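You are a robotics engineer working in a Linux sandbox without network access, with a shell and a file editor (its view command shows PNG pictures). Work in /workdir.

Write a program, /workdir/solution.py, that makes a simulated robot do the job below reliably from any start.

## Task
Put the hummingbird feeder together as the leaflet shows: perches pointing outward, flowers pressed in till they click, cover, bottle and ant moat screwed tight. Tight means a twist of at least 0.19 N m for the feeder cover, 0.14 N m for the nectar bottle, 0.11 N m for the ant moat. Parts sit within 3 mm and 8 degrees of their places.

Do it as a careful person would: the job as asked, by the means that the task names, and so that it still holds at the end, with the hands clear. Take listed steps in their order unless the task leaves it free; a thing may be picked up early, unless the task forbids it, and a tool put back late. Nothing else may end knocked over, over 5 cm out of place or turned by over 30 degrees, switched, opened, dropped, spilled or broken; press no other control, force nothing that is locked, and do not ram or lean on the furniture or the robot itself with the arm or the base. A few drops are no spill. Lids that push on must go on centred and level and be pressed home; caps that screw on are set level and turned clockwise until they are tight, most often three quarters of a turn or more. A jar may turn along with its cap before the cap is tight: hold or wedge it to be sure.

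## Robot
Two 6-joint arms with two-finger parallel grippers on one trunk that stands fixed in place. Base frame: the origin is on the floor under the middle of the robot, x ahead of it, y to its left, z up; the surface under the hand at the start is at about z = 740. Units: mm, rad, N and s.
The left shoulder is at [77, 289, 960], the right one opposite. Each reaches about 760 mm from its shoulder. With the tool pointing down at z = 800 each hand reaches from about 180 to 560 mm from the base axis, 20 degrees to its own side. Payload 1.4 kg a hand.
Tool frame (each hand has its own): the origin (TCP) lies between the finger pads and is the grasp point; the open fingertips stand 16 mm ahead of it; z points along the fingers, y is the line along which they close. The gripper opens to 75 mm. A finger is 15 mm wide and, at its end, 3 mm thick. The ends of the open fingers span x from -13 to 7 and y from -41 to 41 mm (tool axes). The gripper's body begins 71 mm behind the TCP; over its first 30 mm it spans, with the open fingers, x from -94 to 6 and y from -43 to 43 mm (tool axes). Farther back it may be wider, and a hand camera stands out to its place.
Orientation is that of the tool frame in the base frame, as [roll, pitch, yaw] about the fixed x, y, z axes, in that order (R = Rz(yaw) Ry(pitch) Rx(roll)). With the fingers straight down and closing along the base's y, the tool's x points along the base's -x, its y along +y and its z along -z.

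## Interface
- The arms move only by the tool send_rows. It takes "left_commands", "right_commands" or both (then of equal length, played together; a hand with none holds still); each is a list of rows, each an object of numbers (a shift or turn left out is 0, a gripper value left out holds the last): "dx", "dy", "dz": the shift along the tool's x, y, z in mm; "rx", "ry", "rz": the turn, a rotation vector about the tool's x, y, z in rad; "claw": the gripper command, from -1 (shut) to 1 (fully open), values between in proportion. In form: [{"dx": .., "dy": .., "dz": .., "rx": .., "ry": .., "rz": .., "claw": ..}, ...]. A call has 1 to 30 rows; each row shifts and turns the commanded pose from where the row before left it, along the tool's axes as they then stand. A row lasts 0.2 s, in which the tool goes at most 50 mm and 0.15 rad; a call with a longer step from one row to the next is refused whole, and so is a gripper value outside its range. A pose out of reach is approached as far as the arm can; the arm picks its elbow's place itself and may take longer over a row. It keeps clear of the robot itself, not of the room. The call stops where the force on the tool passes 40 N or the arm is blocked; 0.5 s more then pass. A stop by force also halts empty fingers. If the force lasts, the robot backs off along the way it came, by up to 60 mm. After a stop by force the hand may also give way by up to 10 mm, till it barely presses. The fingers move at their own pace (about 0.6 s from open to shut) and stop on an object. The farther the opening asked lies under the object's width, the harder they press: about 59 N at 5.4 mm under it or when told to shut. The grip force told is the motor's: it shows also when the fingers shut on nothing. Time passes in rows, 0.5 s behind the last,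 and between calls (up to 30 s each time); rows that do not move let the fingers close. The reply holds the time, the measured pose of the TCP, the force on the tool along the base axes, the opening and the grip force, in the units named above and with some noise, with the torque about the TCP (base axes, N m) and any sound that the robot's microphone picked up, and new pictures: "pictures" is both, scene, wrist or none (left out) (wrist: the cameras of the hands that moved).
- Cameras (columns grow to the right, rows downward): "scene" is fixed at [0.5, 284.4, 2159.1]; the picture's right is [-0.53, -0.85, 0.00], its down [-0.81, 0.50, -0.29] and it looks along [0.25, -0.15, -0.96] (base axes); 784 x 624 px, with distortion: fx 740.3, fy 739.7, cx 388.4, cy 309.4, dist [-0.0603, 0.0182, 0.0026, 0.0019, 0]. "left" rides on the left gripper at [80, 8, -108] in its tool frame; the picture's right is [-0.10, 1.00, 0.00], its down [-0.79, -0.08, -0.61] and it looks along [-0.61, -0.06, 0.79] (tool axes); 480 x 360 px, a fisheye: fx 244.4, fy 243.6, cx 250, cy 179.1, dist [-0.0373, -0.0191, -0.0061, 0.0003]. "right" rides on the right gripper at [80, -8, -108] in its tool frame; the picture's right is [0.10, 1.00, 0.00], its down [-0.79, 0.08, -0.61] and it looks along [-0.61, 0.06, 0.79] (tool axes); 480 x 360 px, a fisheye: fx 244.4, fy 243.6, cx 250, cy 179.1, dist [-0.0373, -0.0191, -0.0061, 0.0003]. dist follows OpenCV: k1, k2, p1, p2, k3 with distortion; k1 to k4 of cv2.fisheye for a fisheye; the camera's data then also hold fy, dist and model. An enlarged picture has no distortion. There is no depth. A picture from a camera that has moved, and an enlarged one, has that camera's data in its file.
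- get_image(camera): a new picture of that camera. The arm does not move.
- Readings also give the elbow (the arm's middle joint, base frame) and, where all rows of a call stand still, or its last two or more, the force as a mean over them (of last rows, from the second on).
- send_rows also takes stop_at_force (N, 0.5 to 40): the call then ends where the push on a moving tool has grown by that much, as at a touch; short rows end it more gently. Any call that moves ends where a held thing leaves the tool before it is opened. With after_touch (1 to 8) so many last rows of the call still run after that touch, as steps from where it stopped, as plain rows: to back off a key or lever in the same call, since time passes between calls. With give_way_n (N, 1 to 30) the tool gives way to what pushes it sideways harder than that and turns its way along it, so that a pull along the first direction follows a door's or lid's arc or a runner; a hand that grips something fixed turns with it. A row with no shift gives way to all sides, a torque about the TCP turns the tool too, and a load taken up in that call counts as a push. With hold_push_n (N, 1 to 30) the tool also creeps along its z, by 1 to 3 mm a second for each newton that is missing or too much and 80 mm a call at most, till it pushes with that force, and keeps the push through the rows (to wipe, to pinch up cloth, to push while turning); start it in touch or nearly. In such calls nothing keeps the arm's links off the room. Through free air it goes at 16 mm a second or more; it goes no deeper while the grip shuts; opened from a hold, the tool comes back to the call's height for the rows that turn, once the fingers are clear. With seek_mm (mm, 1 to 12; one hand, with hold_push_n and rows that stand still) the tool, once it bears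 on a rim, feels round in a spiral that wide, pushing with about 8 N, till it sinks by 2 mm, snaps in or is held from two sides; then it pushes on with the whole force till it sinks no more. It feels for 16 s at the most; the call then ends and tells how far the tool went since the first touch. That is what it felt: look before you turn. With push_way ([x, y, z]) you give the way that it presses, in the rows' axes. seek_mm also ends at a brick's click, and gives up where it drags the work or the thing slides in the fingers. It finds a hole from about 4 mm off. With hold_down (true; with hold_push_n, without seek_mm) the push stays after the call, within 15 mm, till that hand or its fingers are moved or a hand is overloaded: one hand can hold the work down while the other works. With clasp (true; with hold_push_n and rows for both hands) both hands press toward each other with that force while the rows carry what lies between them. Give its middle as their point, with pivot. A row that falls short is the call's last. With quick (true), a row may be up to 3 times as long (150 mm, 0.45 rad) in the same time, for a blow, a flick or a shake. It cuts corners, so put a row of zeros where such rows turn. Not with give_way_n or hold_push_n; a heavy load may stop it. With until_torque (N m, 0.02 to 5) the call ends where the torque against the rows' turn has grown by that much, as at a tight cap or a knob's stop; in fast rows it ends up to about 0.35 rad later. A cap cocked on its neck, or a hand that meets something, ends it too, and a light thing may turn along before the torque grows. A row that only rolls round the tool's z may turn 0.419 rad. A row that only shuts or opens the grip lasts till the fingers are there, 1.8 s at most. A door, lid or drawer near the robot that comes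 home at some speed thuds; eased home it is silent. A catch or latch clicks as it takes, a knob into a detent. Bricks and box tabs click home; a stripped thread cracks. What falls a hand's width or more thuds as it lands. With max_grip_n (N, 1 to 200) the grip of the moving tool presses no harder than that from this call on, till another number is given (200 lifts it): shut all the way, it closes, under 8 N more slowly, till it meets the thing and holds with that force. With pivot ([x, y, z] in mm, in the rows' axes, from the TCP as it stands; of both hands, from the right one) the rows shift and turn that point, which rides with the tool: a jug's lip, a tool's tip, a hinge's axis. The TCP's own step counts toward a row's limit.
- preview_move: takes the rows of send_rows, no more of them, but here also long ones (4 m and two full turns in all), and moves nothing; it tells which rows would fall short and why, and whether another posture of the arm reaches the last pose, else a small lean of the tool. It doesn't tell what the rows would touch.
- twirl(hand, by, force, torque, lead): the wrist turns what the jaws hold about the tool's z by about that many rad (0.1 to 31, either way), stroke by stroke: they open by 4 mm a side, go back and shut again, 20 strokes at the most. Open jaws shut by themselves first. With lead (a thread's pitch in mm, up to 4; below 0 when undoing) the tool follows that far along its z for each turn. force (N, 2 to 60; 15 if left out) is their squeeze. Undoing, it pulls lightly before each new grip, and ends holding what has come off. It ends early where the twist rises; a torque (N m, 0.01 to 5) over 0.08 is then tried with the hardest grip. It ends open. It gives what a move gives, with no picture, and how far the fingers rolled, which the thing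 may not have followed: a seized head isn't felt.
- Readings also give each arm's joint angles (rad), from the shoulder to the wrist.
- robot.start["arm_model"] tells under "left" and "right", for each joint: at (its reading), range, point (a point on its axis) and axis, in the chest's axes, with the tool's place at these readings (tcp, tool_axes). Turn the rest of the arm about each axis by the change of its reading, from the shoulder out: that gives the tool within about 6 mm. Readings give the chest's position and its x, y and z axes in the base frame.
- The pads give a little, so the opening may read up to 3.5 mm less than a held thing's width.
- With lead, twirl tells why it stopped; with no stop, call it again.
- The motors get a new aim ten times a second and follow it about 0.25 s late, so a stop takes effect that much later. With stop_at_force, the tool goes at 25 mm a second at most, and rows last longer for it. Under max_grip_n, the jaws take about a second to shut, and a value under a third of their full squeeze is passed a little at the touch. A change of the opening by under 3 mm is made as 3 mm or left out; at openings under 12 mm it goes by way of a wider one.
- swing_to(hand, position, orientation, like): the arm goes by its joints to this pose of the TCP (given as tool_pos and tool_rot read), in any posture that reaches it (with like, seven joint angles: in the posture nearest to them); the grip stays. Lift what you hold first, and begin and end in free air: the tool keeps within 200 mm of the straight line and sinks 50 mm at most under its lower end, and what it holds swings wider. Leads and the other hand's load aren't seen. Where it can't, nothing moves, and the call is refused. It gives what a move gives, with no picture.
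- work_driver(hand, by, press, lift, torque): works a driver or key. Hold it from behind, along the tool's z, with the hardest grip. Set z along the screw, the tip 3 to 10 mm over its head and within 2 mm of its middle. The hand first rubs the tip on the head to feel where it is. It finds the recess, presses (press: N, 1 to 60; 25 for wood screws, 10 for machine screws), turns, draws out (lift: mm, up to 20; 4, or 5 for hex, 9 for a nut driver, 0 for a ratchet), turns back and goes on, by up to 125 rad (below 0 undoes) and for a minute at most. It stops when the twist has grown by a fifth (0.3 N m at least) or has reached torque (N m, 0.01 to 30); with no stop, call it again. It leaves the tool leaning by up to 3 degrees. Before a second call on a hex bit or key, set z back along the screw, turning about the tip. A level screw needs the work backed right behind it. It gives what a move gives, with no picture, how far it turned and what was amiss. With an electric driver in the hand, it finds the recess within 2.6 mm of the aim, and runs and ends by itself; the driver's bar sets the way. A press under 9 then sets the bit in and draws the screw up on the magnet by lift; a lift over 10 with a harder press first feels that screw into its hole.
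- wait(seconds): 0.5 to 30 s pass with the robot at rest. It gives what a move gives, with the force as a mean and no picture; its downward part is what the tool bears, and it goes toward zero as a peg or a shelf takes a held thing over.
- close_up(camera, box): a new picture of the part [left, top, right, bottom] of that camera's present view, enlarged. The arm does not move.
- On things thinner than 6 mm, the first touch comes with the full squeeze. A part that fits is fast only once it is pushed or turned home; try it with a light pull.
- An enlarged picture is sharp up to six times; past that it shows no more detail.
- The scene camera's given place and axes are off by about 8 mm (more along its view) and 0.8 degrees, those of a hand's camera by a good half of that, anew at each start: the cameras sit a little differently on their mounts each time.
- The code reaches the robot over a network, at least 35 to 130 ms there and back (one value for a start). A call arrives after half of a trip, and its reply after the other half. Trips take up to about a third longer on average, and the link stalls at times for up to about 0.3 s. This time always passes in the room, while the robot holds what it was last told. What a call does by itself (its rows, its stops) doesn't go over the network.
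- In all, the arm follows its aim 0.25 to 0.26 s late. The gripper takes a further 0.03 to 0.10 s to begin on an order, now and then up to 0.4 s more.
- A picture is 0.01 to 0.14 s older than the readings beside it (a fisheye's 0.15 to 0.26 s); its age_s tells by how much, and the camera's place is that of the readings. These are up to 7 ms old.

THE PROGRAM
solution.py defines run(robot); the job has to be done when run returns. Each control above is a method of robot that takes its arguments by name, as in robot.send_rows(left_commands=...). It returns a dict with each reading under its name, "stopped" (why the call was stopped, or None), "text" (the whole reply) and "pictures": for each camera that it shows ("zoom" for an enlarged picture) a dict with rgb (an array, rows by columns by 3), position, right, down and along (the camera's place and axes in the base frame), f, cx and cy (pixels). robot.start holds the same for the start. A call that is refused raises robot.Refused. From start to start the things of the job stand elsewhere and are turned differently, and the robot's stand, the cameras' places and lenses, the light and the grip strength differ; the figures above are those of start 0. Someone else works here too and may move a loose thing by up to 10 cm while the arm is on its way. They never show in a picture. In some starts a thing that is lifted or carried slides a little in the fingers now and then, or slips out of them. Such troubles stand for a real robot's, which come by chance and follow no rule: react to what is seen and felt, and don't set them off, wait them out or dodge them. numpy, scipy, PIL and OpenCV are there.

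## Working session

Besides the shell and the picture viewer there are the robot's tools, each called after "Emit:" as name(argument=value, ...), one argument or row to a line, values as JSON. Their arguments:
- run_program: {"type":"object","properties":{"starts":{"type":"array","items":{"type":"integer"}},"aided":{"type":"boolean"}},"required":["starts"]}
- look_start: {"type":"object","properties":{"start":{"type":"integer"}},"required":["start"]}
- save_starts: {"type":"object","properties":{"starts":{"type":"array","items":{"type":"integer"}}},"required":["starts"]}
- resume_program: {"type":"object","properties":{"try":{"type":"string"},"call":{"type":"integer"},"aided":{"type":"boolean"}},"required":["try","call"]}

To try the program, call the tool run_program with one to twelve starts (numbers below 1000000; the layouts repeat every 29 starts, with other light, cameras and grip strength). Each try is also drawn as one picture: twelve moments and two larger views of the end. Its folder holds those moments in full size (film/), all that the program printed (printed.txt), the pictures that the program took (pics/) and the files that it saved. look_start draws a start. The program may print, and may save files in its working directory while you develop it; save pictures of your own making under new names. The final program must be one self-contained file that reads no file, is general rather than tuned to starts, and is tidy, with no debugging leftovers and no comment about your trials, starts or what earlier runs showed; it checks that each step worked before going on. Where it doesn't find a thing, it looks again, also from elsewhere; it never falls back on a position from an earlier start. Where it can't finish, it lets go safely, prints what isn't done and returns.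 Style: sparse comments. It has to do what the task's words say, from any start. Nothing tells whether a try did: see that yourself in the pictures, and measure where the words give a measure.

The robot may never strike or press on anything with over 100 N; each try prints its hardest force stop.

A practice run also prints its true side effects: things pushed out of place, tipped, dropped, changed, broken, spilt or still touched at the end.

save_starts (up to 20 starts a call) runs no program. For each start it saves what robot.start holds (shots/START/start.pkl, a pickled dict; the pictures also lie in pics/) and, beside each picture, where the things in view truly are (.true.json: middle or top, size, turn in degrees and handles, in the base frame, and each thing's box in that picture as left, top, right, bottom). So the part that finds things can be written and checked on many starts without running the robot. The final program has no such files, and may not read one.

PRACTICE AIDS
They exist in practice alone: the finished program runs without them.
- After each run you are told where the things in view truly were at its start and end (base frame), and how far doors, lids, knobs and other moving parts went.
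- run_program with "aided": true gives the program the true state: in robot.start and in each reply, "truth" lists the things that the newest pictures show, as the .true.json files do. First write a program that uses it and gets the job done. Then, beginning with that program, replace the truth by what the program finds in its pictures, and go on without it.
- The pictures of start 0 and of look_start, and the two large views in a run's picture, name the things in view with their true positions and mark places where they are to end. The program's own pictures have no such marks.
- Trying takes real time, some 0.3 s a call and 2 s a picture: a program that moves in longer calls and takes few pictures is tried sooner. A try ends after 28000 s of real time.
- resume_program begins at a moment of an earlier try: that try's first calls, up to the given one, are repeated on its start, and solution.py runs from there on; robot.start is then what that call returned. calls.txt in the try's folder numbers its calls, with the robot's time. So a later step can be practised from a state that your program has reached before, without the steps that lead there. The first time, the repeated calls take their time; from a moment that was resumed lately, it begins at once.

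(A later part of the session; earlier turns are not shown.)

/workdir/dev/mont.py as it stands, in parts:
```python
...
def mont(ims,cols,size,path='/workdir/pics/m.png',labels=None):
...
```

```bash
cd /workdir; cat dev/fit0.py; cat dev/g1.py; cat dev/g3.py; cat dev/g4.py; cat dev/mont.py
```

```text
from base import *
from scipy.spatial import ConvexHull
from scipy.ndimage import map_coordinates
def lathe(prof,n=32,c=(0,0)):
    a=np.arange(n)*2*np.pi/n; k=2/(1+np.cos(np.pi/n))
    return np.vstack([np.c_[c[0]+k*r*np.cos(a),c[1]+k*r*np.sin(a),np.full(n,z)] for r,z in prof])
def box(x0,x1,y0,y1,z0,z1): return np.array([[x,y,z] for x in (x0,x1) for y in (y0,y1) for z in (z0,z1)],float)
def circ(r,z,c=(0,0),n=16): return lathe([(r,z)],n,c)
def rect(x0,x1,y0,y1,z): return np.array([[x0,y0,z],[x1,y0,z],[x1,y1,z],[x0,y1,z]],float)
A5=np.arange(5)*2*np.pi/5
def cover(p):
    return [lathe([(p['R'],0),(p['R'],p['h1']),(p['R2'],p['h'])],64),lathe([(p['rs'],p['h']),(p['rs'],p['H'])])],[circ(p['rh'],p['h'],p['Rh']*np.array([np.cos(a),np.sin(a)])) for a in A5]+[circ(p['ri'],p['H'],n=24)]
def basin(p):
    return [lathe([(p['R'],0),(p['R'],p['H'])],64)]+[box(55,p['L'],-p['w'],p['w'],0,p['h'])@rz(a).T for a in A5],[rect(p['Rh']-p['a'],p['Rh']+p['a'],-p['b'],p['b'],p['h'])@rz(a).T for a in A5]
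def flower(p):
    return [lathe([(p['rk'],0),(p['rk'],p['H']-1),(p['rk']-1,p['H'])],20),lathe([(p['rs']-.7,-p['s']),(p['rs'],.7-p['s']),(p['rs'],0)],16),lathe([(8,0),(8,p['t'])],12)]+[lathe([(p['rp'],0),(p['rp'],p['t'])],20,p['Rp']*np.array([np.cos(a),np.sin(a)])) for a in A5],[circ(p['rd'],p['H'],n=12)]
def rod(a,b,r,ch=0,n=12):
    a,b=np.array(a,float),np.array(b,float); L=np.linalg.norm(b-a); z=(b-a)/L; x=unit(np.cross(z,[0.01,0.02,1.]) if abs(z[2])<.9 else np.cross(z,[1,0,0.])); R=np.c_[x,np.cross(z,x),z]
    return lathe([(r-ch,0),(r,ch),(r,L-ch),(r-ch,L)] if ch else [(r,0),(r,L)],n)@R.T+a
def perch(p):
    return [box(p['x0'],p['x1'],-p['w'],p['w'],0,p['H']),box(-p['a'],p['a'],-p['b'],p['b'],-p['s'],0),rod((0,0,p['za']),(p['L'],0,p['za']),p['r']),rod((p['L'],-p['W'],p['za']),(p['L'],p['W'],p['za']),p['r2'],0.8)],[]
def moat(p):
    ring=[(p['Rr']*np.cos(a),0,p['zr']+p['Rr']*np.sin(a)) for a in np.arange(13)*np.pi/6]
    return [lathe([(p['r0'],0),(p['r0'],p['h0'])]),lathe([(p['R0'],p['h0']),(p['R'],p['h1']),(p['R'],p['H'])]),rod((0,0,p['H']),(0,0,p['zr']-p['Rr']),p['rp'])]+[rod(a,b,p['rr'],n=8) for a,b in zip(ring,ring[1:])],[]
P0=dict(cover=dict(R=64.7,h1=12,R2=63,h=14,rs=17,H=32,rh=3.8,Rh=42,ri=12.5),basin=dict(R=61,H=28,L=88,w=10,h=16,Rh=76,a=4.3,b=5.3),
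 flower=dict(rk=6.5,H=13,rs=3.5,s=8,t=2,rp=6,Rp=8,rd=1.5),perch=dict(x0=-9,x1=9,w=8,H=14,a=4,b=5,s=12,za=7,L=34.5,r=2.5,r2=2.5,W=18),
 moat=dict(r0=13,h0=12,R0=20,R=22.2,h1=15,H=38,zr=58,Rr=7.5,rr=1.7,rp=2.2))
MAKE=dict(cover=cover,basin=basin,flower=flower,perch=perch,moat=moat)
COL=dict(cover='red',basin='red',moat='red',flower='yellow',perch='green')
def member(rgb,col):
    f=cv2.GaussianBlur(rgb.astype(np.float32),(0,0),0.8); r,g,b=f[...,0],f[...,1],f[...,2]
    if col=='red': return (r-np.maximum(g,b))
    if col=='green': return (g-np.maximum(r,b))
    if col=='yellow': return np.minimum(r,g)-b
    return r
def planes(V): return np.unique(ConvexHull(V).equations.round(5),axis=0)
def hit(E,o,D):
    den=D@E[:,:3].T; num=-(E[:,:3]@o+E[:,3]); t=num/np.where(abs(den)<1e-12,1e-12,den)
    t0=np.where(den<0,t,-1e9).max(1); t1=np.where(den>=0,t,1e9).min(1); return np.where((t0<t1)&(t1>0),t0,np.inf)
def samples(model,T,pic,sp=5):
    pieces,holes=model; E=[planes(V) for V in pieces]; o=inv(T)[:3,3]; out=[]; off=0
    for k,V in enumerate(pieces+holes):
        uv=project(pic,apply(T,V)); idx=cv2.convexHull(uv.astype(np.float32),returnPoints=False)[:,0]; j=np.roll(idx,-1)
        seg=uv[j]-uv[idx]; L=np.linalg.norm(seg,axis=1); cum=np.r_[0,np.cumsum(L)]; n=max(8,int(cum[-1]/sp)); s=(np.arange(n)+.5)*cum[-1]/n
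        e=np.searchsorted(cum,s)-1; t=(s-cum[e])/L[e]; X=V[idx[e]]*(1-t[:,None])+V[j[e]]*t[:,None]
        u=project(pic,apply(T,X)); N=np.c_[seg[e,1],-seg[e,0]]/L[e,None]; N*=np.sign(((u-uv.mean(0))*N).sum(1))[:,None]
        if k<len(pieces):
            ok=np.ones(n,bool)
            for w in (1.0,4.0):
                q=u+w*N; D=np.c_[(q-[pic['cx'],pic['cy']])/pic['f'],np.ones(n)]@T[:3,:3]
                for m,Em in enumerate(E):
                    if m!=k: ok&=~np.isfinite(hit(Em,o,D))
        else:
            ok=np.min([hit(Em,o,X-o) for Em in E],0)>0.995
        out.append(np.c_[off+idx[e],off+j[e],t,N,np.full(n,k>=len(pieces))][ok]); off+=len(V)
    return np.vstack(out)
def pts(model,S):
    V=np.vstack(model[0]+model[1]); return V[S[:,0].astype(int)]*(1-S[:,2:3])+V[S[:,1].astype(int)]*S[:,2:3]
def measure(pic,col,u,S,rng):
    if 'M' not in pic: pic['M']={}
    for c in (col,'v'):
        if c not in pic['M']: pic['M'][c]=member(pic['rgb'],c)
    N=S[:,3:5]; s=np.arange(-rng-3,rng+3.1,0.5); P=u[:,None]+s[None,:,None]*N[:,None]
    g=lambda im: map_coordinates(im,[P[...,1],P[...,0]],order=1,mode='nearest')
    hole=S[:,5]>0; v=g(pic['M']['v']); m=g(pic['M'][col])
    prof=np.where(hole[:,None],-v,m); d=prof[:,:-4]-prof[:,4:]; sc=s[2:-2]
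    lo,hi=prof[:,8:],prof[:,:-8]; d=d[:,2:-2]; sc=sc[2:-2]
    good=np.where(hole[:,None],-hi<-0.8*lo,(lo<0.35*hi+3)&(v[:,8:]>55))
    w=d*good*np.exp(-0.5*(sc/rng)**2); k=np.clip(w.argmax(1),1,len(sc)-2); i=np.arange(len(k))
    a,b,c=d[i,k-1],d[i,k],d[i,k+1]; x=sc[k]+0.5*np.clip(0.5*(a-c)/np.minimum(a-2*b+c,-1e-6),-1,1)
    H,W=pic['rgb'].shape[:2]
    ok=(w[i,k]>5)&(u[:,0]>3)&(u[:,1]>3)&(u[:,0]<W-4)&(u[:,1]<H-4)
    return u+x[:,None]*N,ok
def upd(T,x): return T@frame(rot(x[3:]),x[:3])
def fit(name,par,views,keys=(),sched=(25,15,10,6,4,3,3),prior=1e-3):
    par=dict(par); Ts=[v[1].copy() for v in views]; par0=dict(par)
    for rng in sched:
        model=MAKE[name](par); dm=[MAKE[name]({**par,k:par[k]+.01}) for k in keys]; data=[]
        for (pic,_),T in zip(views,Ts):
            S=samples(model,T,pic); X=pts(model,S); m,ok=measure(pic,COL[name],project(pic,apply(T,X)),S,rng); S=S[ok]
            data.append((pic,X[ok],m[ok],S[:,3:5],[(pts(d,S)-X[ok])*100 for d in dm],len(ok)))
        dp=np.zeros(len(keys))
        for it in range(4):
            n=6*len(Ts)+len(keys); Hs=np.eye(n)*prior; g=np.zeros(n); st=[]
            for i,(pic,X,m,N,dX,tot) in enumerate(data):
                X=X+sum(d*a for d,a in zip(dX,dp)); f=lambda T,X: ((project(pic,apply(T,X))-m)*N).sum(1)
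                r=f(Ts[i],X); J=np.zeros((len(r),n))
                for a in range(6): e=np.zeros(6); e[a]=1e-4; J[:,6*i+a]=(f(upd(Ts[i],e),X)-r)/1e-4
                for a,d in enumerate(dX): J[:,6*len(Ts)+a]=(f(Ts[i],X+d*1e-3)-r)/1e-3
                w=1/(1+(r/(rng/5))**2); Hs+=J.T@(J*w[:,None]); g+=J.T@(w*r); st.append((round(float(np.median(abs(r))),2),round(float((abs(r)<1.5).sum()/tot),2)))
                if rng>8: Hs[6*i+3:6*i+6,6*i+3:6*i+6]+=np.eye(3)*1e5
            if len(keys): Hs[-len(keys):,-len(keys):]+=np.eye(len(keys))*1
            x=-np.linalg.solve(Hs,g); Ts=[upd(T,x[6*i:6*i+6]) for i,T in enumerate(Ts)]; dp+=x[6*len(Ts):]
        for k,a in zip(keys,dp): par[k]+=a
    return Ts,par,st
def draw(name,par,pic,T):
    model=MAKE[name](par); S=samples(model,T,pic,3); im=pic['rgb'].copy()
    for u in project(pic,apply(T,pts(model,S))): cv2.circle(im,(int(u[0]*16),int(u[1]*16)),8,(0,255,255),-1,cv2.LINE_AA,4)
    return im
def sil(model,T,pic):
    m=np.zeros(pic['rgb'].shape[:2],np.uint8)
    for V in model[0]: cv2.fillConvexPoly(m,cv2.convexHull(project(pic,apply(T,V)).astype(np.int32)),1)
    return m
def init(name,par,pic,cands):
    mem=member(pic['rgb'],COL[name])>(45 if name=='flower' else 12 if name=='perch' else 30); n,lab,st,cen=cv2.connectedComponentsWithStats(mem.astype(np.uint8)); model=MAKE[name](par)
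    u=project(pic,cands[0][:3,3])[0]; k=1+np.argmax(st[1:,4]/(50+np.linalg.norm(cen[1:]-u,axis=1))**2); blob=lab==k; best=[]
    for T in cands:
        T=T.copy()
        for _ in range(3):
            m=sil(model,T,pic); M=cv2.moments(m,True)
            if M['m00']<1: break
            T[:2,3]+=(cen[k]-[M['m10']/M['m00'],M['m01']/M['m00']])*T[2,3]/pic['f']
        m=sil(model,T,pic)>0; best.append(((m&blob).sum()/(m|blob).sum(),T))
    return [T for s,T in sorted(best,key=lambda a:-a[0])]
from fit0 import *; from mont import mont
import sys
L=pickle.load(open('../runs/006_start1/log.pkl','rb')); d=np.radians
def W(p,yaw,pitch=0): return frame(rz(d(yaw))@ry(d(pitch)),p)
sets=dict(cover=([13,15,17,19,21,23],[W((390,-247,740),-70+a) for a in range(0,72,6)],['h1','R2','h','rs','H','rh','Rh','ri']),
 basin=([45,47,49,51],[W((540,-44,740),a) for a in range(0,72,6)],['R','H','w','h','Rh','a','b']),
 flower=([25,27,29,31,33,55,57,59,61,63,65,67],None,['rk','H','rs','s','t','rp','rd']),
 perch=([35,37,39,41,43,69,77,79],None,['x0','x1','w','H','a','b','s','za','L','r','r2']),
 moat=([1,5,7],None,['r0','h0','R0','h1','H','zr','Rr','rr','rp']))
name=sys.argv[1]; idx,c,keys=sets[name]; views=[]
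for i in idx:
    pic=L[i]['pic']; C=inv(campose(pic))
    if name=='flower': c=[W((408,-86,748) if i<50 else (340,260,748),a) for a in range(0,72,8)]
    if name=='perch': c=[W((328,-68,755) if i<50 else (340,139,755),(144 if i<50 else -39)+a,27) for a in range(-10,11,5)]
    if name=='moat': c=[W((502,-474,762) if i<2 else (546,-496,762),a,90)@frame(rz(d(b)),(0,0,-33)) for a in range(0,360,10) for b in range(0,180,30)]
    res=[fit(name,P0[name],[(pic,T)]) for T in init(name,P0[name],pic,[C@T for T in c])[:(12 if name=='cover' else 3)]]
    Ts,_,st=max(res,key=lambda r:r[2][0][1]); views.append((pic,Ts[0])); print(i,st,end=' ')
Ts,par,st=fit(name,P0[name],views,keys,sched=(8,8,6,5,4,3,3,3)); print(); print(st); print({k:round(float(v),2) for k,v in par.items()})
for i,T in zip(idx,Ts):
    Wd=campose(L[i]['pic'])@T; print(i,Wd[:3,3],np.degrees(Wd[:2,2]),np.degrees(np.arctan2(Wd[1,0],Wd[0,0])).round(1))
mont([draw(name,par,v[0],T) for v,T in zip(views,Ts)][:4],4,480,f'/workdir/pics/{name}.png')
from base import *
from scipy.optimize import least_squares
MASS=[(2,1.2,(0,0,132)),(3,1.0,(-50,0,125)),(4,.45,(0,0,60)),(5,.4,(0,0,20)),(6,.75,(5,0,40))]
AX=[2,1,1,1,0,2]
def grav(h,q):
    Ls=links(h,q); tau=np.zeros(6)
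    for k,m,c in MASS:
        p=apply(Ls[k-1],c)
        for j in range(k): tau[j]+=Ls[j][:3,AX[j]]@np.cross(p-Ls[j][:3,3],[0,0,-9.81*m])/1000
    return tau
def E(x): return frame(rot(x[3:]/57.3),x[:3])
for s in (8,10,18,2):
    D=pickle.load(open(f'cal{s}.pkl','rb'))
    M0={h:np.median([inv(reading(o['r'],h))@o['C'] for o in D if o['h']==h],0) for h in SIDE}
    for h in SIDE: M0[h][:3,:3]=Rotation.from_matrix(M0[h][:3,:3]).as_matrix()
    for o in D: o['q']=ik(o['h'],o['C']@inv(M0[o['h']])); o['g']=grav(o['h'],o['q'])
    W0={}
    for n in ('basin','cover'):
        o=[o for o in D if o['name']==n][0]; Wd=o['C']@o['T']; a=np.arctan2(Wd[1,0],Wd[0,0]); c=np.array(o['truth']['centre']); W0[n]=frame(rz(a),(c[0],c[1],740))
    for mode in ('off','off+grav','off+grav+base'):
        def res(x,full=False):
            out=[]
            for o in D:
                k=0 if o['h']=='left' else 24; y=x[k:k+24]; w=x[48:51] if o['name']=='basin' else x[51:54]
                Wd=shift(w[0],w[1],0)@W0[o['name']]@frame(rz(w[2]/57.3))
                C=fk(o['h'],o['q']+(y[:6]+y[12:18]*o['g'])/57.3); B=shift(60,300*SIDE[o['h']],960); C=B@E(y[18:24])@inv(B)@C@M0[o['h']]@E(y[6:12])
                P=C@o['T']; out.append(np.r_[P[:3,3]-Wd[:3,3],np.degrees(rotvec(P[:3,:3]@Wd[:3,:3].T))*4])
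            if full: return np.array(out)
            pr=np.r_[[3]*6,[5]*3,[.6]*3,[1. if 'grav' in mode else 1e-4]*6,[5 if 'base' in mode else 1e-4]*3,[1 if 'base' in mode else 1e-4]*3]
            return np.r_[np.ravel(out),x/np.r_[pr,pr,6,6,50,.5,.5,50]]
        x=least_squares(res,np.zeros(54),loss='soft_l1').x; r=res(x,True); r[:,3:]/=4
        print(s,mode,'rms',np.sqrt((r**2).mean(0)),'max',abs(r).max(0))
        if mode=='off+grav':
            for k in (0,24): print('    off',x[k:k+6],'mount',x[k+6:k+12],'grav',x[k+12:k+18])
            print('    obj',x[48:])
import fit0; from fit0 import *; from mont import mont
from scipy.optimize import least_squares
NOM={'left':frame(rot([-0.4955,-0.5472,1.6019]),(79.8,8,-108.1)),'right':frame(rot([-0.5334,-0.4834,1.4164]),(79.8,-8,-108.8))}
def finger(p,w):
    st=[(16,6,p['b0'],p['t0'],p['g0']),(15,7,p['b0']-1,p['t0']+.2,p['g0']),(p['z1'],p['f1'],p['b1'],p['t1'],p['g1']),(-28,p['f2'],p['b2'],p['t2'],p['g2']),(-48,p['f3'],p['b3'],p['t3'],p['g3'])]
    out=[]
    for s in (1,-1):
        for seg in (st[:3],st[2:4],st[3:5]):
            out.append(np.array([(x,s*(w/2+y),z) for z,f,b,t,g in seg for x,y in ((f,g),(b,g),(f,t),(f-3,t))]))
    return out,[]
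P=dict(b0=-5,t0=2.7,g0=0,z1=-8,f1=8,b1=-27,t1=6,g1=0,f2=9,b2=-46,t2=13.5,g2=0,f3=9.7,b3=-80,t3=21,g3=0)
G=[]
for s in (8,10,18,2):
    L=[l for l in pickle.load(open(f'../runs/008_start{s}/log.pkl','rb')) if l['tag']=='finger']
    for h in SIDE: G.append((h,[(l['pic'],l['w']) for l in L if l['cam']==h]))
def meas(pic,u,N,rng):
    v=cv2.GaussianBlur(pic['rgb'].astype(np.float32).mean(2),(0,0),.8); s=np.arange(-rng-2,rng+2.1,.5); Q=u[:,None]+s[None,:,None]*N[:,None]
    pr=map_coordinates(v,[Q[...,1],Q[...,0]],order=1,mode='nearest'); d=(pr[:,6:-2]-pr[:,2:-6]); sc=s[4:-4]; w=d*(pr[:,8:]>1.4*pr[:,:-8])*(pr[:,:-8]<95)*np.exp(-.5*(sc/rng)**2)
    k=np.clip(w.argmax(1),1,len(sc)-2); i=np.arange(len(k)); a,b,c=d[i,k-1],d[i,k],d[i,k+1]; x=sc[k]+.5*np.clip(.5*(a-c)/np.minimum(a-2*b+c,-1e-6),-1,1)
    return u+x[:,None]*N,(w[i,k]>15)&(u.min(1)>4)&(u.max(1)<475)
keys=['t0','g0','z1','f1','b1','t1','g1','f2','b2','t2','g2','b3','t3']; x=np.zeros(6*len(G)+len(keys))
def Tof(x,i): return inv(frame(np.eye(3),x[6*i:6*i+3])@NOM[G[i][0]]@frame(rot(x[6*i+3:6*i+6]/57.3)))
def par(x): return {**P,**{k:P[k]+v for k,v in zip(keys,x[6*len(G):])}}
for rng in (45,30,20,12,8,5,4,3,3):
    data=[]
    for i,(h,vs) in enumerate(G):
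        for pic,w in vs:
            m=finger(par(x),w); T=Tof(x,i); S=samples(m,T,pic,6); X=pts(m,S); S=S[X[:,2]>-40]; X=pts(m,S); u,ok=meas(pic,project(pic,apply(T,X)),S[:,3:5],rng); data.append((i,pic,w,S[ok],u[ok]))
    def res(x):
        p=par(x); r=[((project(pic,apply(Tof(x,i),pts(finger(p,w),S)))-u)*S[:,3:5]).sum(1) for i,pic,w,S,u in data]
        return np.concatenate(r+[x[:6*len(G)]/np.tile([4,4,4,.3,.3,.3],len(G))*(3 if rng<10 else 30),x[6*len(G):]*(1 if rng<10 else 100)])
    x=least_squares(res,x,loss='cauchy',f_scale=rng/4,max_nfev=6).x
print(np.median(abs(res(x))),{k:round(float(v),2) for k,v in par(x).items()}); print(x[:48].reshape(-1,6)); print(x[:48].reshape(-1,6).mean(0))
ims=[]
for i,j in ((0,0),(0,2),(1,1),(6,2)):
    pic,w=G[i][1][j]; MAKE['f']=lambda p:finger(p,w); ims.append(draw('f',par(x),pic,Tof(x,i))[60:420])
mont(ims,2,(480,360))
import numpy as np, cv2
from PIL import Image
def mont(ims,cols,size,path='/workdir/pics/m.png',labels=None):
    w,h=size if isinstance(size,tuple) else (size,size)
    rows=(len(ims)+cols-1)//cols; W=np.zeros((rows*h,cols*w,3),np.uint8)
    for i,im in enumerate(ims):
        k=min(w/im.shape[1],h/im.shape[0]); a=cv2.resize(np.ascontiguousarray(im),None,fx=k,fy=k,interpolation=cv2.INTER_AREA if k<1 else cv2.INTER_CUBIC)[:h,:w]
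        a=np.ascontiguousarray(a); cv2.putText(a,str(labels[i] if labels else i),(3,14),0,0.45,(0,255,255),1)
        W[(i//cols)*h:(i//cols)*h+a.shape[0],(i%cols)*w:(i%cols)*w+a.shape[1]]=a
    Image.fromarray(W).save(path)
```

View /workdir/pics/m.png

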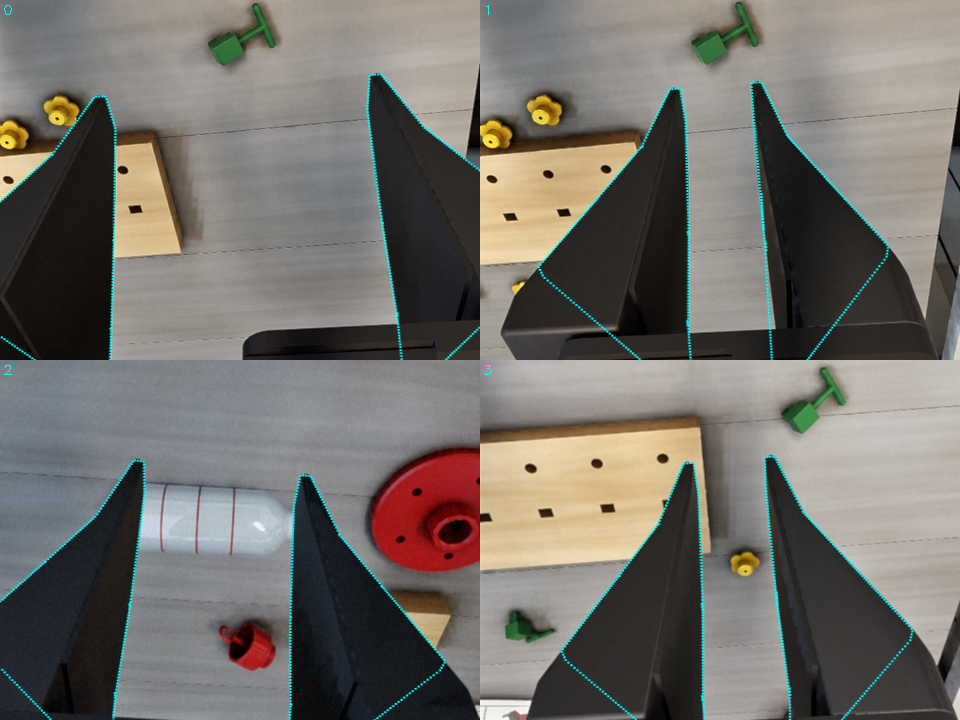

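View /workdir/start0/pics/000_scene.png

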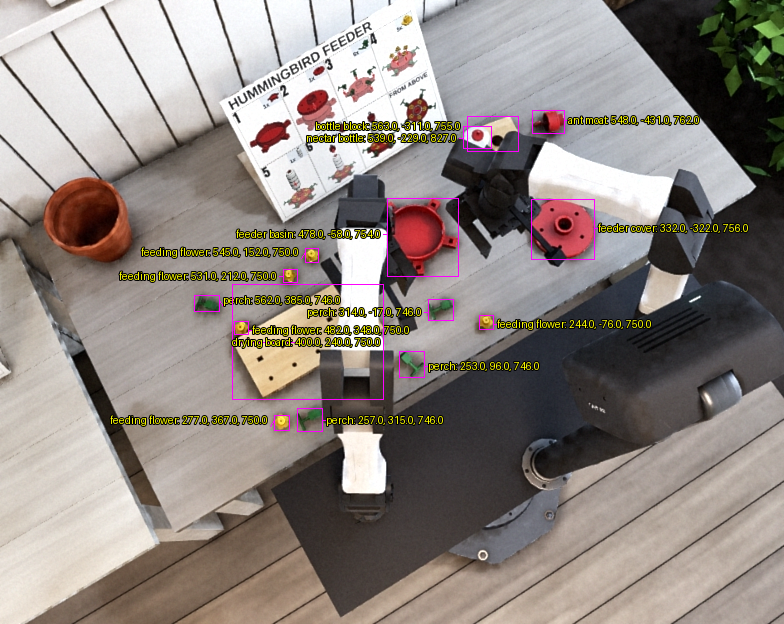

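```bash
cd /workdir; cat summ.py; cat shots/0/pics/000_scene.true.json | head -60; cat solution.py
```

```text
import json,pickle,sys,numpy as np
for s in list(range(31))+[58]:
    th={}
    try: st=pickle.load(open(f'shots/{s}/start.pkl','rb'))
    except: continue
    for c in ('scene','left','right'):
        for t in json.load(open(f'shots/{s}/pics/000_{c}.true.json'))['things']:
            th[(t['name'],tuple(t['centre']))]=t
    print('==',s,'L',st['left_tool_pos'],'R',st['right_tool_pos'],'cam',st['pictures']['scene']['position'].round(),st['pictures']['scene']['rgb'].shape, st['pictures']['scene']['f'])
    by={}
    for (n,c),t in th.items(): by.setdefault(n,[]).append(t)
    for n in sorted(by):
        print('  ',n,' '.join('(%d,%d,%d y%d t%d)'%(*t['centre'],t['yaw'],t['tilt']) for t in by[n]), by[n][0]['size'] if n not in('perch','feeding flower') or by[n][0]['size'] not in ([46,36,26],[27,26,21]) else '')
{"time_s": 0.0, "things": [{"name": "feeder basin", "centre": [478.0, -58.0, 754.0], "size": [174.0, 165.0, 28.0], "yaw": 28.0, "tilt": 0, "foot_top_z": [740.0, 768.0], "box": [387, 198, 458, 276]}, {"name": "perch", "centre": [257.0, 315.0, 746.0], "size": [46.0, 36.0, 26.0], "yaw": 84.0, "tilt": 27, "foot_top_z": [724.0, 768.0], "box": [297, 408, 322, 431]}, {"name": "perch", "centre": [253.0, 96.0, 746.0], "size": [46.0, 36.0, 26.0], "yaw": -163.0, "tilt": 27, "foot_top_z": [724.0, 768.0], "box": [399, 351, 424, 377]}, {"name": "perch", "centre": [328.0, 168.0, 754.0], "size": [46.0, 36.0, 26.0], "yaw": -70.0, "tilt": 4, "foot_top_z": [740.0, 769.0]}, {"name": "perch", "centre": [314.0, -17.0, 746.0], "size": [46.0, 36.0, 26.0], "yaw": 77.0, "tilt": 27, "foot_top_z": [724.0, 768.0], "box": [428, 299, 453, 320]}, {"name": "perch", "centre": [562.0, 385.0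, 746.0], "size": [46.0, 36.0, 26.0], "yaw": 41.0, "tilt": 27, "foot_top_z": [724.0, 768.0], "box": [194, 295, 219, 311]}, {"name": "feeder cover", "centre": [332.0, -322.0, 756.0], "size": [130.0, 130.0, 32.0], "yaw": 85.0, "tilt": 0, "foot_top_z": [740.0, 772.0], "box": [531, 199, 594, 259]}, {"name": "feeding flower", "centre": [482.0, 348.0, 750.0], "size": [27.0, 26.0, 21.0], "yaw": -105.0, "tilt": 0, "foot_top_z": [740.0, 761.0], "box": [234, 321, 248, 334]}, {"name": "feeding flower", "centre": [545.0, 152.0, 750.0], "size": [27.0, 26.0, 21.0], "yaw": 124.0, "tilt": 0, "foot_top_z": [740.0, 761.0], "box": [305, 248, 318, 262]}, {"name": "feeding flower", "centre": [277.0, 367.0, 750.0], "size": [27.0, 26.0, 21.0], "yaw": 63.0, "tilt": 0, "foot_top_z": [740.0, 761.0], "box": [274, 415, 289, 430]}, {"name": "feeding flower", "centre": [244.0, -76.0, 750.0], "size": [27.0, 26.0, 21.0], "yaw": 86.0, "tilt": 0, "foot_top_z": [740.0, 761.0], "box": [479, 315, 493, 329]}, {"name": "feeding flower", "centre": [531.0, 212.0, 750.0], "size": [27.0, 26.0, 21.0], "yaw": 172.0, "tilt": 0, "foot_top_z": [740.0, 761.0], "box": [283, 269, 297, 282]}, {"name": "nectar bottle", "centre": [539.0, -229.0, 827.0], "size": [56.0, 56.0, 174.0], "yaw": -28.0, "tilt": 0, "foot_top_z": [740.0, 914.0], "box": [463, 126, 491, 148]}, {"name": "ant moat", "centre": [548.0, -431.0, 762.0], "size": [45.0, 45.0, 67.0], "yaw": -108.0, "tilt": 90, "foot_top_z": [740.0, 785.0], "box": [532, 110, 564, 133]}, {"name": "drying board", "centre": [400.0, 240.0, 750.0], "size": [270.0, 130.0, 20.0], "yaw": -90.0, "tilt": 0, "foot_top_z": [740.0, 760.0], "box": [232, 284, 383, 399]}, {"name": "bottle block", "centre": [563.0, -311.0, 755.0], "size": [100.0, 90.0, 30.0], "yaw": -98.0, "tilt": 0, "foot_top_z":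 [740.0, 770.0], "box": [467, 116, 518, 151]}]}import sys; sys.path.insert(0,'/workdir/dev')
from base import *
def run(robot):
    b=Bot(robot); d=np.radians
    def go(h,T):
        b.cmd[h]=b.T(h); b.jmove(h,T); b.rows(h,[T]*4)
    go('left',down((230,520,1000)))
    h='right'; cam=b.cams['scene']['position']
    for P in [np.array([x,y,zz]) for zz in (1150,1200,1250,1100) for x in (550,600,500) for y in (-150,-250)]:
        v=unit(P-cam); a=np.array([P[0]-60,P[1]+300,0]); z=unit(a-v*(v@a))
        if all(ik(h,frame(np.c_[v,np.cross(z,v),z]@rz(d(r)),P)) is not None for r in (-95,0,95)): break
    for roll,w in ((0,75),(90,75),(90,20),(-90,20),(0,20),(45,75)):
        R=np.c_[v,np.cross(z,v),z]@rz(d(roll)); T=frame(R,P); print(ik(h,T))
        go(h,T); b.claw(h,w); b.rows(h,[T]*3)
        b.zoom('scene',apply(T,(-20,0,-100)),170,'grip'); b.zoom('scene',apply(T,(-10,0,-15)),60,'tip')
    b.save()
```

```bash
cd /workdir/dev; df -h /workdir | tail -1; cat > t1.py <<'E'
from base import *; from mont import mont; import json
L=pickle.load(open('../runs/006_start1/log.pkl','rb'))
ims=[L[53]['pic']['rgb'],cv2.imread('../runs/004_start1/pics/008_zoom.png')[:,:,::-1]]
n=0
for s in range(29):
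    st=pickle.load(open(f'../shots/{s}/start.pkl','rb'))
    for t in json.load(open(f'../shots/{s}/pics/000_right.true.json'))['things']:
        if t['name']=='nectar bottle' and 'box' in t and n<4 and s in (0,3,5,6,7,9,11,12,13,14):
            ims.append(st['pictures']['right']['rgb']); n+=1
mont(ims,3,(420,340))
for s in range(29):
    th={}
    for c in ('scene','left','right'):
        for t in json.load(open(f'../shots/{s}/pics/000_{c}.true.json'))['things']: th[(t['name'],tuple(t['centre']))]=t
    g=lambda n:[t for t in th.values() if t['name']==n]
    rad=lambda t:min(np.hypot(t['centre'][0]-60,t['centre'][1]-y) for y in (300,-300))
    b=g('drying board'); k=g('bottle block')
    C=np.array([t['centre'] for t in th.values()])
    print(s,'board',[(t['centre'][:2],t['yaw']) for t in b],'blk',[(t['centre'][:2]) for t in k],'basin',[t['centre'][:2] for t in g('feeder basin')],'x',C[:,0].min(),C[:,0].max(),'y',C[:,1].min(),C[:,1].max(),'far',[(t['name'][-6:],int(rad(t)),t['tilt']) for t in th.values() if rad(t)>590 and t['name'][:3] not in ('dry','bot')])
E
OMP_NUM_THREADS=1 python t1.py | sed 's/\.0//g'
```

```text
/dev/vda        252G  1.9G   80G   3% /
0 board [([400, 240], -90)] blk [[563, -311]] basin [[478, -58]] x 244 563 y -431 385 far []
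1 board [([450, 240], -90)] blk [[599, -362]] basin [[540, -44]] x 328 694 y -474 466 far [('bottle', 634, 90)]
2 board [([400, 340], -90)] blk [[509, -165]] basin [[472, 32]] x 248 587 y -377 561 far []
3 board [([500, 290], -90)] blk [[615, -256]] basin [[545, 0]] x 343 649 y -380 473 far [('perch', 605, 27), ('perch', 594, 27)]
4 board [([500, 240], -90)] blk [[623, -341]] basin [[441, -101]] x 335 682 y -535 394 far [('perch', 618, 27), ('perch', 637, 27), (' cover', 664, 0)]
5 board [([450, 390], -90)] blk [[569, -124]] basin [[535, 122]] x 296 668 y -180 586 far [('perch', 613, 27), ('bottle', 599, 90)]
6 board [([400, 340], -90)] blk [[500, -200]] basin [[302, -43]] x 251 577 y -412 532 far []
7 board [([472, 381], -89)] blk [[558, -55]] basin [[431, 130]] x 300 601 y -329 573 far []
8 board [([450, 240], -90)] blk [[550, -300]] basin [[495, -50]] x 287 632 y -488 457 far [('perch', 596, 27), ('perch', 624, 27)]
9 board [([420, 312], -90)] blk [[553, -258]] basin [[555, -27]] x 307 632 y -523 479 far []
10 board [([450, 390], -90)] blk [[634, -184]] basin [[446, 95]] x 299 659 y -395 570 far [('perch', 624, 27)]
11 board [([400, 290], -90)] blk [[500, -250]] basin [[502, -37]] x 242 567 y -475 451 far []
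12 board [([450, 290], -90)] blk [[567, -289]] basin [[378, 11]] x 300 682 y -301 465 far [('perch', 625, 27), ('bottle', 615, 90)]
13 board [([450, 440], -90)] blk [[611, -92]] basin [[524, 101]] x 298 626 y -239 623 far [('perch', 608, 27)]
14 board [([450, 240], -90)] blk [[496, -309]] basin [[480, -75]] x 300 659 y -443 445 far [('perch', 599, 27)]
15 board [([489, 310], -88)] blk [[600, -250]] basin [[545, 1]] x 353 656 y -384 506 far [('perch', 607, 27), ('perch', 598, 27)]
16 board [([512, 340], -86)] blk [[600, -200]] basin [[455, 30]] x 356 696 y -398 571 far [('perch', 637, 27), ('perch', 661, 27), ('bottle', 698, 90), ('t moat', 654, 90)]
17 board [([463, 381], -86)] blk [[600, -150]] basin [[545, 100]] x 331 663 y -326 568 far [('perch', 606, 27), ('flower', 622, 0)]
18 board [([450, 390], -90)] blk [[550, -150]] basin [[495, 100]] x 304 613 y -263 558 far []
19 board [([450, 440], -90)] blk [[550, -100]] basin [[495, 150]] x 292 624 y -267 583 far []
20 board [([450, 240], -92)] blk [[550, -300]] basin [[373, -131]] x 302 628 y -411 429 far [('perch', 605, 27), ('bottle', 622, 90)]
21 board [([450, 340], -90)] blk [[550, -200]] basin [[512, 56]] x 286 681 y -344 524 far [('perch', 654, 27), ('perch', 601, 27), ('t moat', 617, 90)]
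22 board [([550, 290], -90)] blk [[602, -278]] basin [[609, -29]] x 418 736 y -457 456 far [(' basin', 612, 0), ('perch', 607, 27), ('flower', 621, 0), ('bottle', 691, 90)]
23 board [([550, 290], -90)] blk [] basin [[476, -14]] x 382 766 y -362 468 far [('perch', 707, 27), ('flower', 607, 0), ('flower', 618, 0), ('bottle', 657, 90)]
24 board [([450, 290], -90)] blk [] basin [[518, -6]] x 283 678 y -432 502 far [('bottle', 620, 90)]
25 board [([499, 328], -92)] blk [[607, -183]] basin [[513, 18]] x 343 657 y -323 545 far [('perch', 622, 27), ('perch', 649, 27), ('flower', 605, 0)]
26 board [([500, 240], -90)] blk [[607, -283]] basin [[485, -21]] x 335 664 y -395 455 far [('t moat', 654, 90)]
27 board [([550, 390], -90)] blk [] basin [[624, 101]] x 382 645 y -250 557 far [(' basin', 598, 0), ('perch', 590, 6)]
28 board [([450, 190], -90)] blk [[619, -323]] basin [[499, -63]] x 300 727 y -461 377 far [('flower', 628, 0), ('bottle', 686, 90)]
```

View /workdir/pics/m.png

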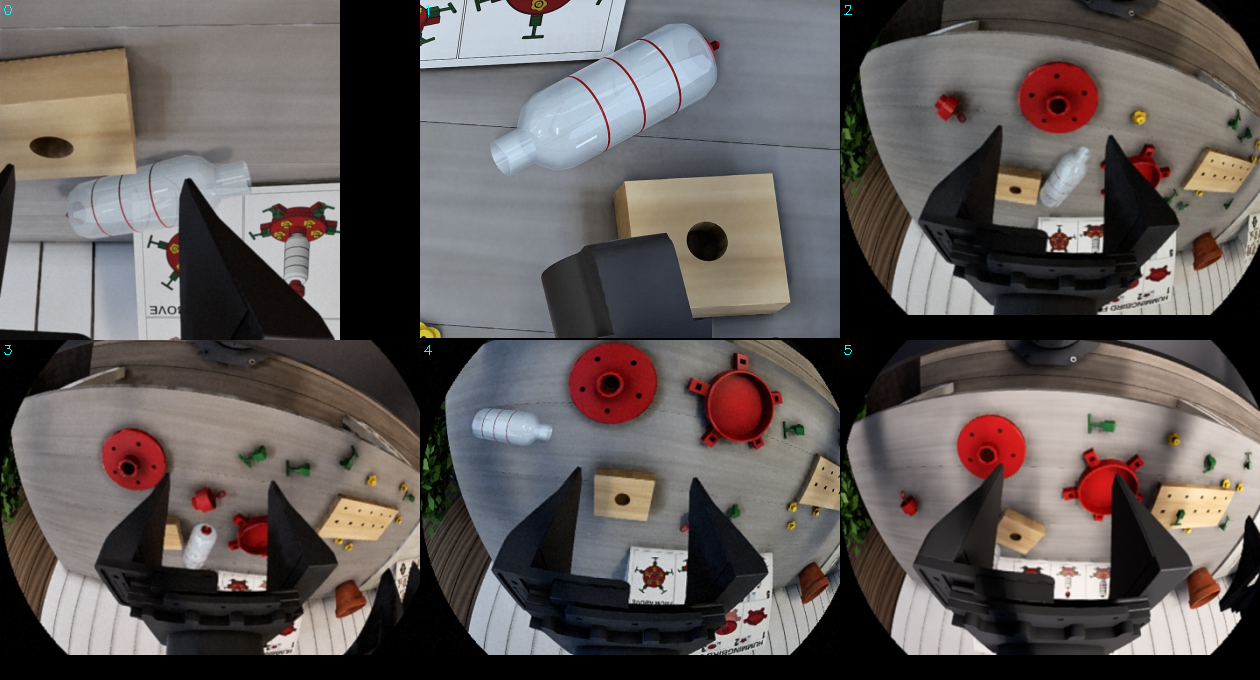

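```bash
cd /workdir/dev; cat > t2.py <<'E'
from base import *; from mont import mont; import json
def gain(rgb):
    f=rgb.reshape(-1,3)[::7].astype(np.float32); v=f.max(1); ok=(v>70)&(v<250)&(f.min(1)>0.72*v)
    g=np.median(f[ok]/f[ok].mean(1,keepdims=True),0); return 1/g, np.median(v[ok])
ims=[];lab=[]
for s in range(29):
    st=pickle.load(open(f'../shots/{s}/start.pkl','rb'))
    out=[]
    for c in ('scene','left','right'):
        rgb=st['pictures'][c]['rgb']; g,v=gain(rgb); out.append('%s %d'%(g.round(2),v))
        if c=='left':
            f=cv2.GaussianBlur(rgb.astype(np.float32)*g,(0,0),.6); r,gg,b=f[...,0],f[...,1],f[...,2]; v=f.max(2)+12
            red=(r-np.maximum(gg,b)*1.0)/v>0.42; yel=((gg-b)/v>0.40)&(r>0.9*gg)&(gg>0.55*r); grn=(gg-np.maximum(r,b))/v>0.16
            wood=((r-b)/v>0.17)&(gg>0.72*r)&(gg<0.97*r)&~yel&(v>90)
            m=(f*0.3).astype(np.uint8); m[wood]=(150,110,200); m[red]=(255,0,0); m[yel]=(255,255,0); m[grn]=(0,255,0)
            if s in (0,2,4,6,7,9,12,15,18,22,25,28): ims.append(m[:260]); lab.append(s)
    if s%3==0: print(s,out)
mont(ims,3,(440,240),labels=lab)
E
OMP_NUM_THREADS=1 python t2.py
```

```text
0 ['[0.96 1.01 1.04] 178', '[0.97 1.01 1.02] 152', '[0.99 1.01 1.  ] 167']
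3 ['[0.94 1.   1.07] 121', '[0.93 1.   1.09] 144', '[0.98 1.   1.03] 129']
6 ['[0.97 1.   1.02] 105', '[0.96 0.98 1.06] 160', '[1.01 1.   0.99] 128']
9 ['[1.01 1.01 0.98] 154', '[0.96 1.02 1.03] 161', '[0.98 1.03 0.99] 150']
12 ['[0.95 1.   1.05] 151', '[0.96 1.   1.04] 178', '[0.95 1.02 1.04] 163']
15 ['[0.93 0.99 1.1 ] 170', '[0.96 0.99 1.06] 167', '[0.97 0.98 1.05] 162']
18 ['[1.02 1.01 0.97] 122', '[0.91 1.02 1.09] 120', '[0.94 1.02 1.04] 128']
21 ['[0.93 0.99 1.09] 123', '[0.92 1.   1.1 ] 122', '[0.94 1.   1.07] 150']
24 ['[0.96 1.01 1.03] 162', '[0.95 1.   1.07] 162', '[0.93 1.01 1.07] 183']
27 ['[1.05 1.   0.96] 149', '[1.03 1.   0.97] 137', '[1.05 1.   0.95] 156']
```

View /workdir/pics/m.png

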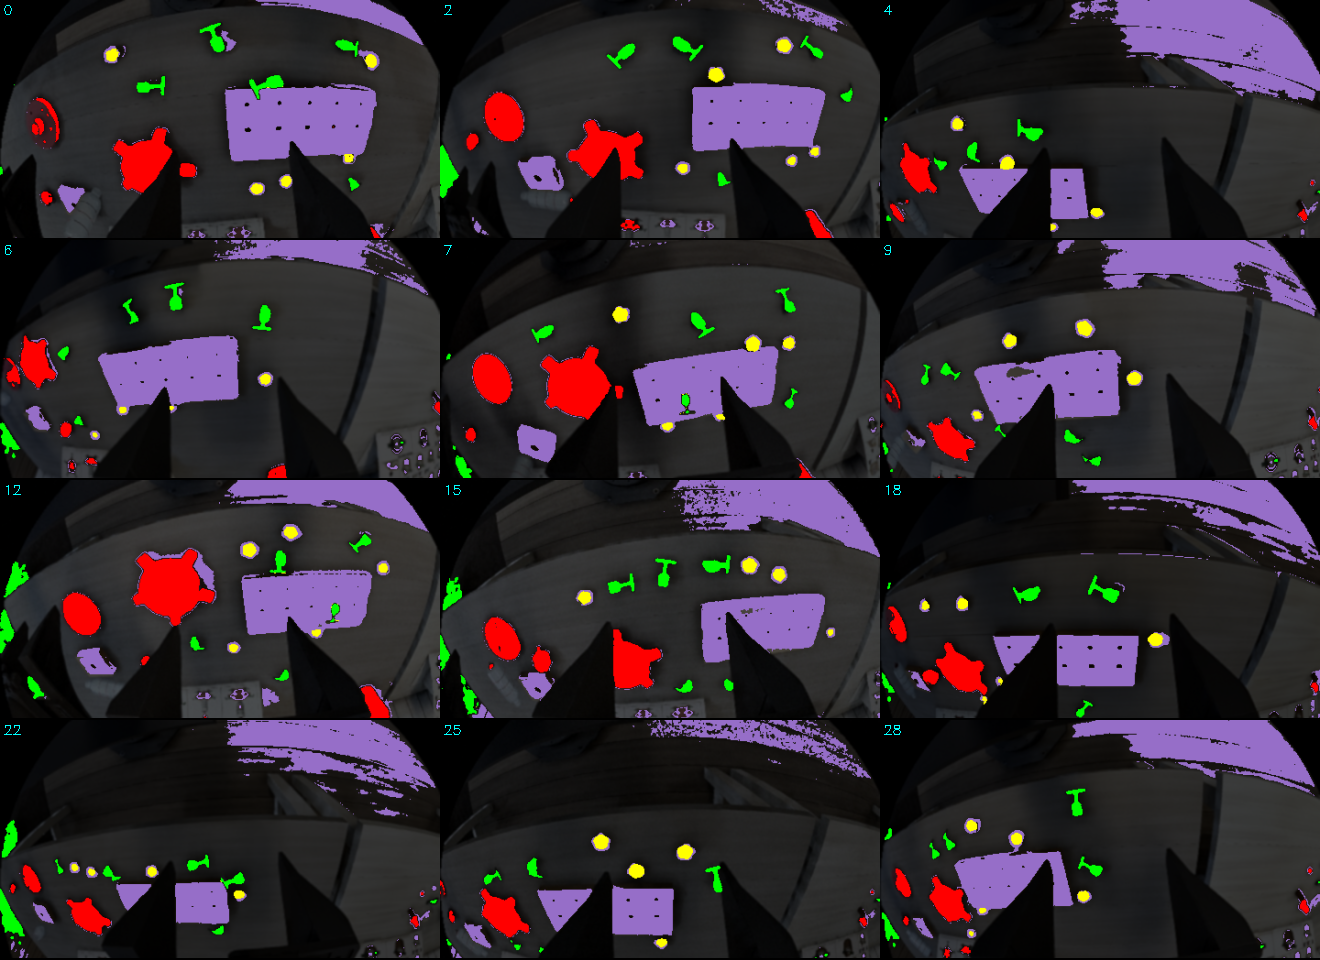

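```bash
cd /workdir/dev; sed -e 's/return np.concatenate(r+\[/return np.concatenate(r+[x[:6*len(G)].reshape(-1,6)[:,3:].mean(0)*1000,/' -e "s/keys=\['t0'/keys=['b0','f3','t0'/" g4.py > g4b.py; OMP_NUM_THREADS=1 python g4b.py; OMP_NUM_THREADS=1 python g3.py | grep -v rms
```

```text
0.22983691471602813 {'b0': -5.66, 't0': 2.49, 'g0': 0.02, 'z1': -10.01, 'f1': 6.45, 'b1': -26.62, 't1': 7.54, 'g1': 0.52, 'f2': 7.37, 'b2': -44.62, 't2': 14.2, 'g2': 2.06, 'f3': 6.94, 'b3': -43.02, 't3': 23.18, 'g3': 0.0}
[[ 0.94  1.29 -2.1  -0.32 -0.18 -0.32]
 [ 7.35  4.94  0.02 -0.03  0.08 -0.39]
 [-0.85 -3.29  7.04 -0.61  0.12 -0.26]
 [-6.66  0.33  8.84 -0.46 -0.37 -0.13]
 [ 0.2  -1.8   5.33 -0.92  0.01 -0.25]
 [-2.97 -0.58 -0.84 -0.31 -0.41 -0.48]
 [ 4.2  -3.73  0.82 -0.23  0.38 -0.21]
 [ 4.12 -0.77 -1.03 -0.7   0.38  0.  ]]
[ 0.79 -0.45  2.26 -0.45  0.   -0.25]
    off [ 0.7   0.27 -0.54  2.51 -1.49  2.01] mount [ 1.29  1.47 -1.92  0.07 -0.28 -0.17] grav [0.   0.01 0.07 0.48 0.02 0.05]
    off [ 1.14 -0.34  0.68 -0.99  0.92  0.88] mount [ 6.26 -3.27 -4.87  0.36 -0.01 -0.11] grav [ 0.    0.02 -0.04  0.58 -0.    0.16]
    obj [ 2.01  9.45 -1.09  0.06  5.25  0.39]
    off [ 0.36 -0.97 -0.3  -1.23  0.27 -0.64] mount [-2.55 -0.64  4.06 -0.3  -0.13 -0.04] grav [0.   0.05 0.28 0.26 0.15 0.12]
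    off [-0.59 -0.32  0.3   0.06 -0.71  2.45] mount [-0.33  1.4  11.27  0.08 -0.4  -0.16] grav [ 0.    0.02  0.03  0.57  0.41 -0.03]
    obj [ 5.23  3.07  0.88 -2.33 -0.18 -2.72]
    off [ 1.12 -1.06 -0.35 -1.11  0.4  -3.91] mount [-1.91 -0.37  1.7  -0.55 -0.05 -0.09] grav [ 0.    0.05  0.33  0.12 -0.04  0.05]
    off [ 0.45 -1.12  1.19 -2.01  0.49 -0.39] mount [-0.35  8.62 -0.16 -0.03 -0.4  -0.29] grav [ 0.    0.08 -0.06  0.68  0.33 -0.1 ]
    obj [6.84 2.71 4.69 2.54 0.12 0.82]
    off [-1.79 -0.69  0.23 -2.7  -2.27 -2.53] mount [-2.86 -1.36 -3.88 -0.18  0.08  0.05] grav [-0.    0.04  0.06  0.26  0.47 -0.01]
    off [-1.02 -0.49  1.23  0.15  1.34  0.1 ] mount [ 0.8  -1.08 -3.68 -0.33  0.26  0.17] grav [-0.    0.04 -0.09  0.64 -0.34 -0.13]
    obj [  7.28 -13.19   0.2   -2.6   -6.82  -1.19]
```

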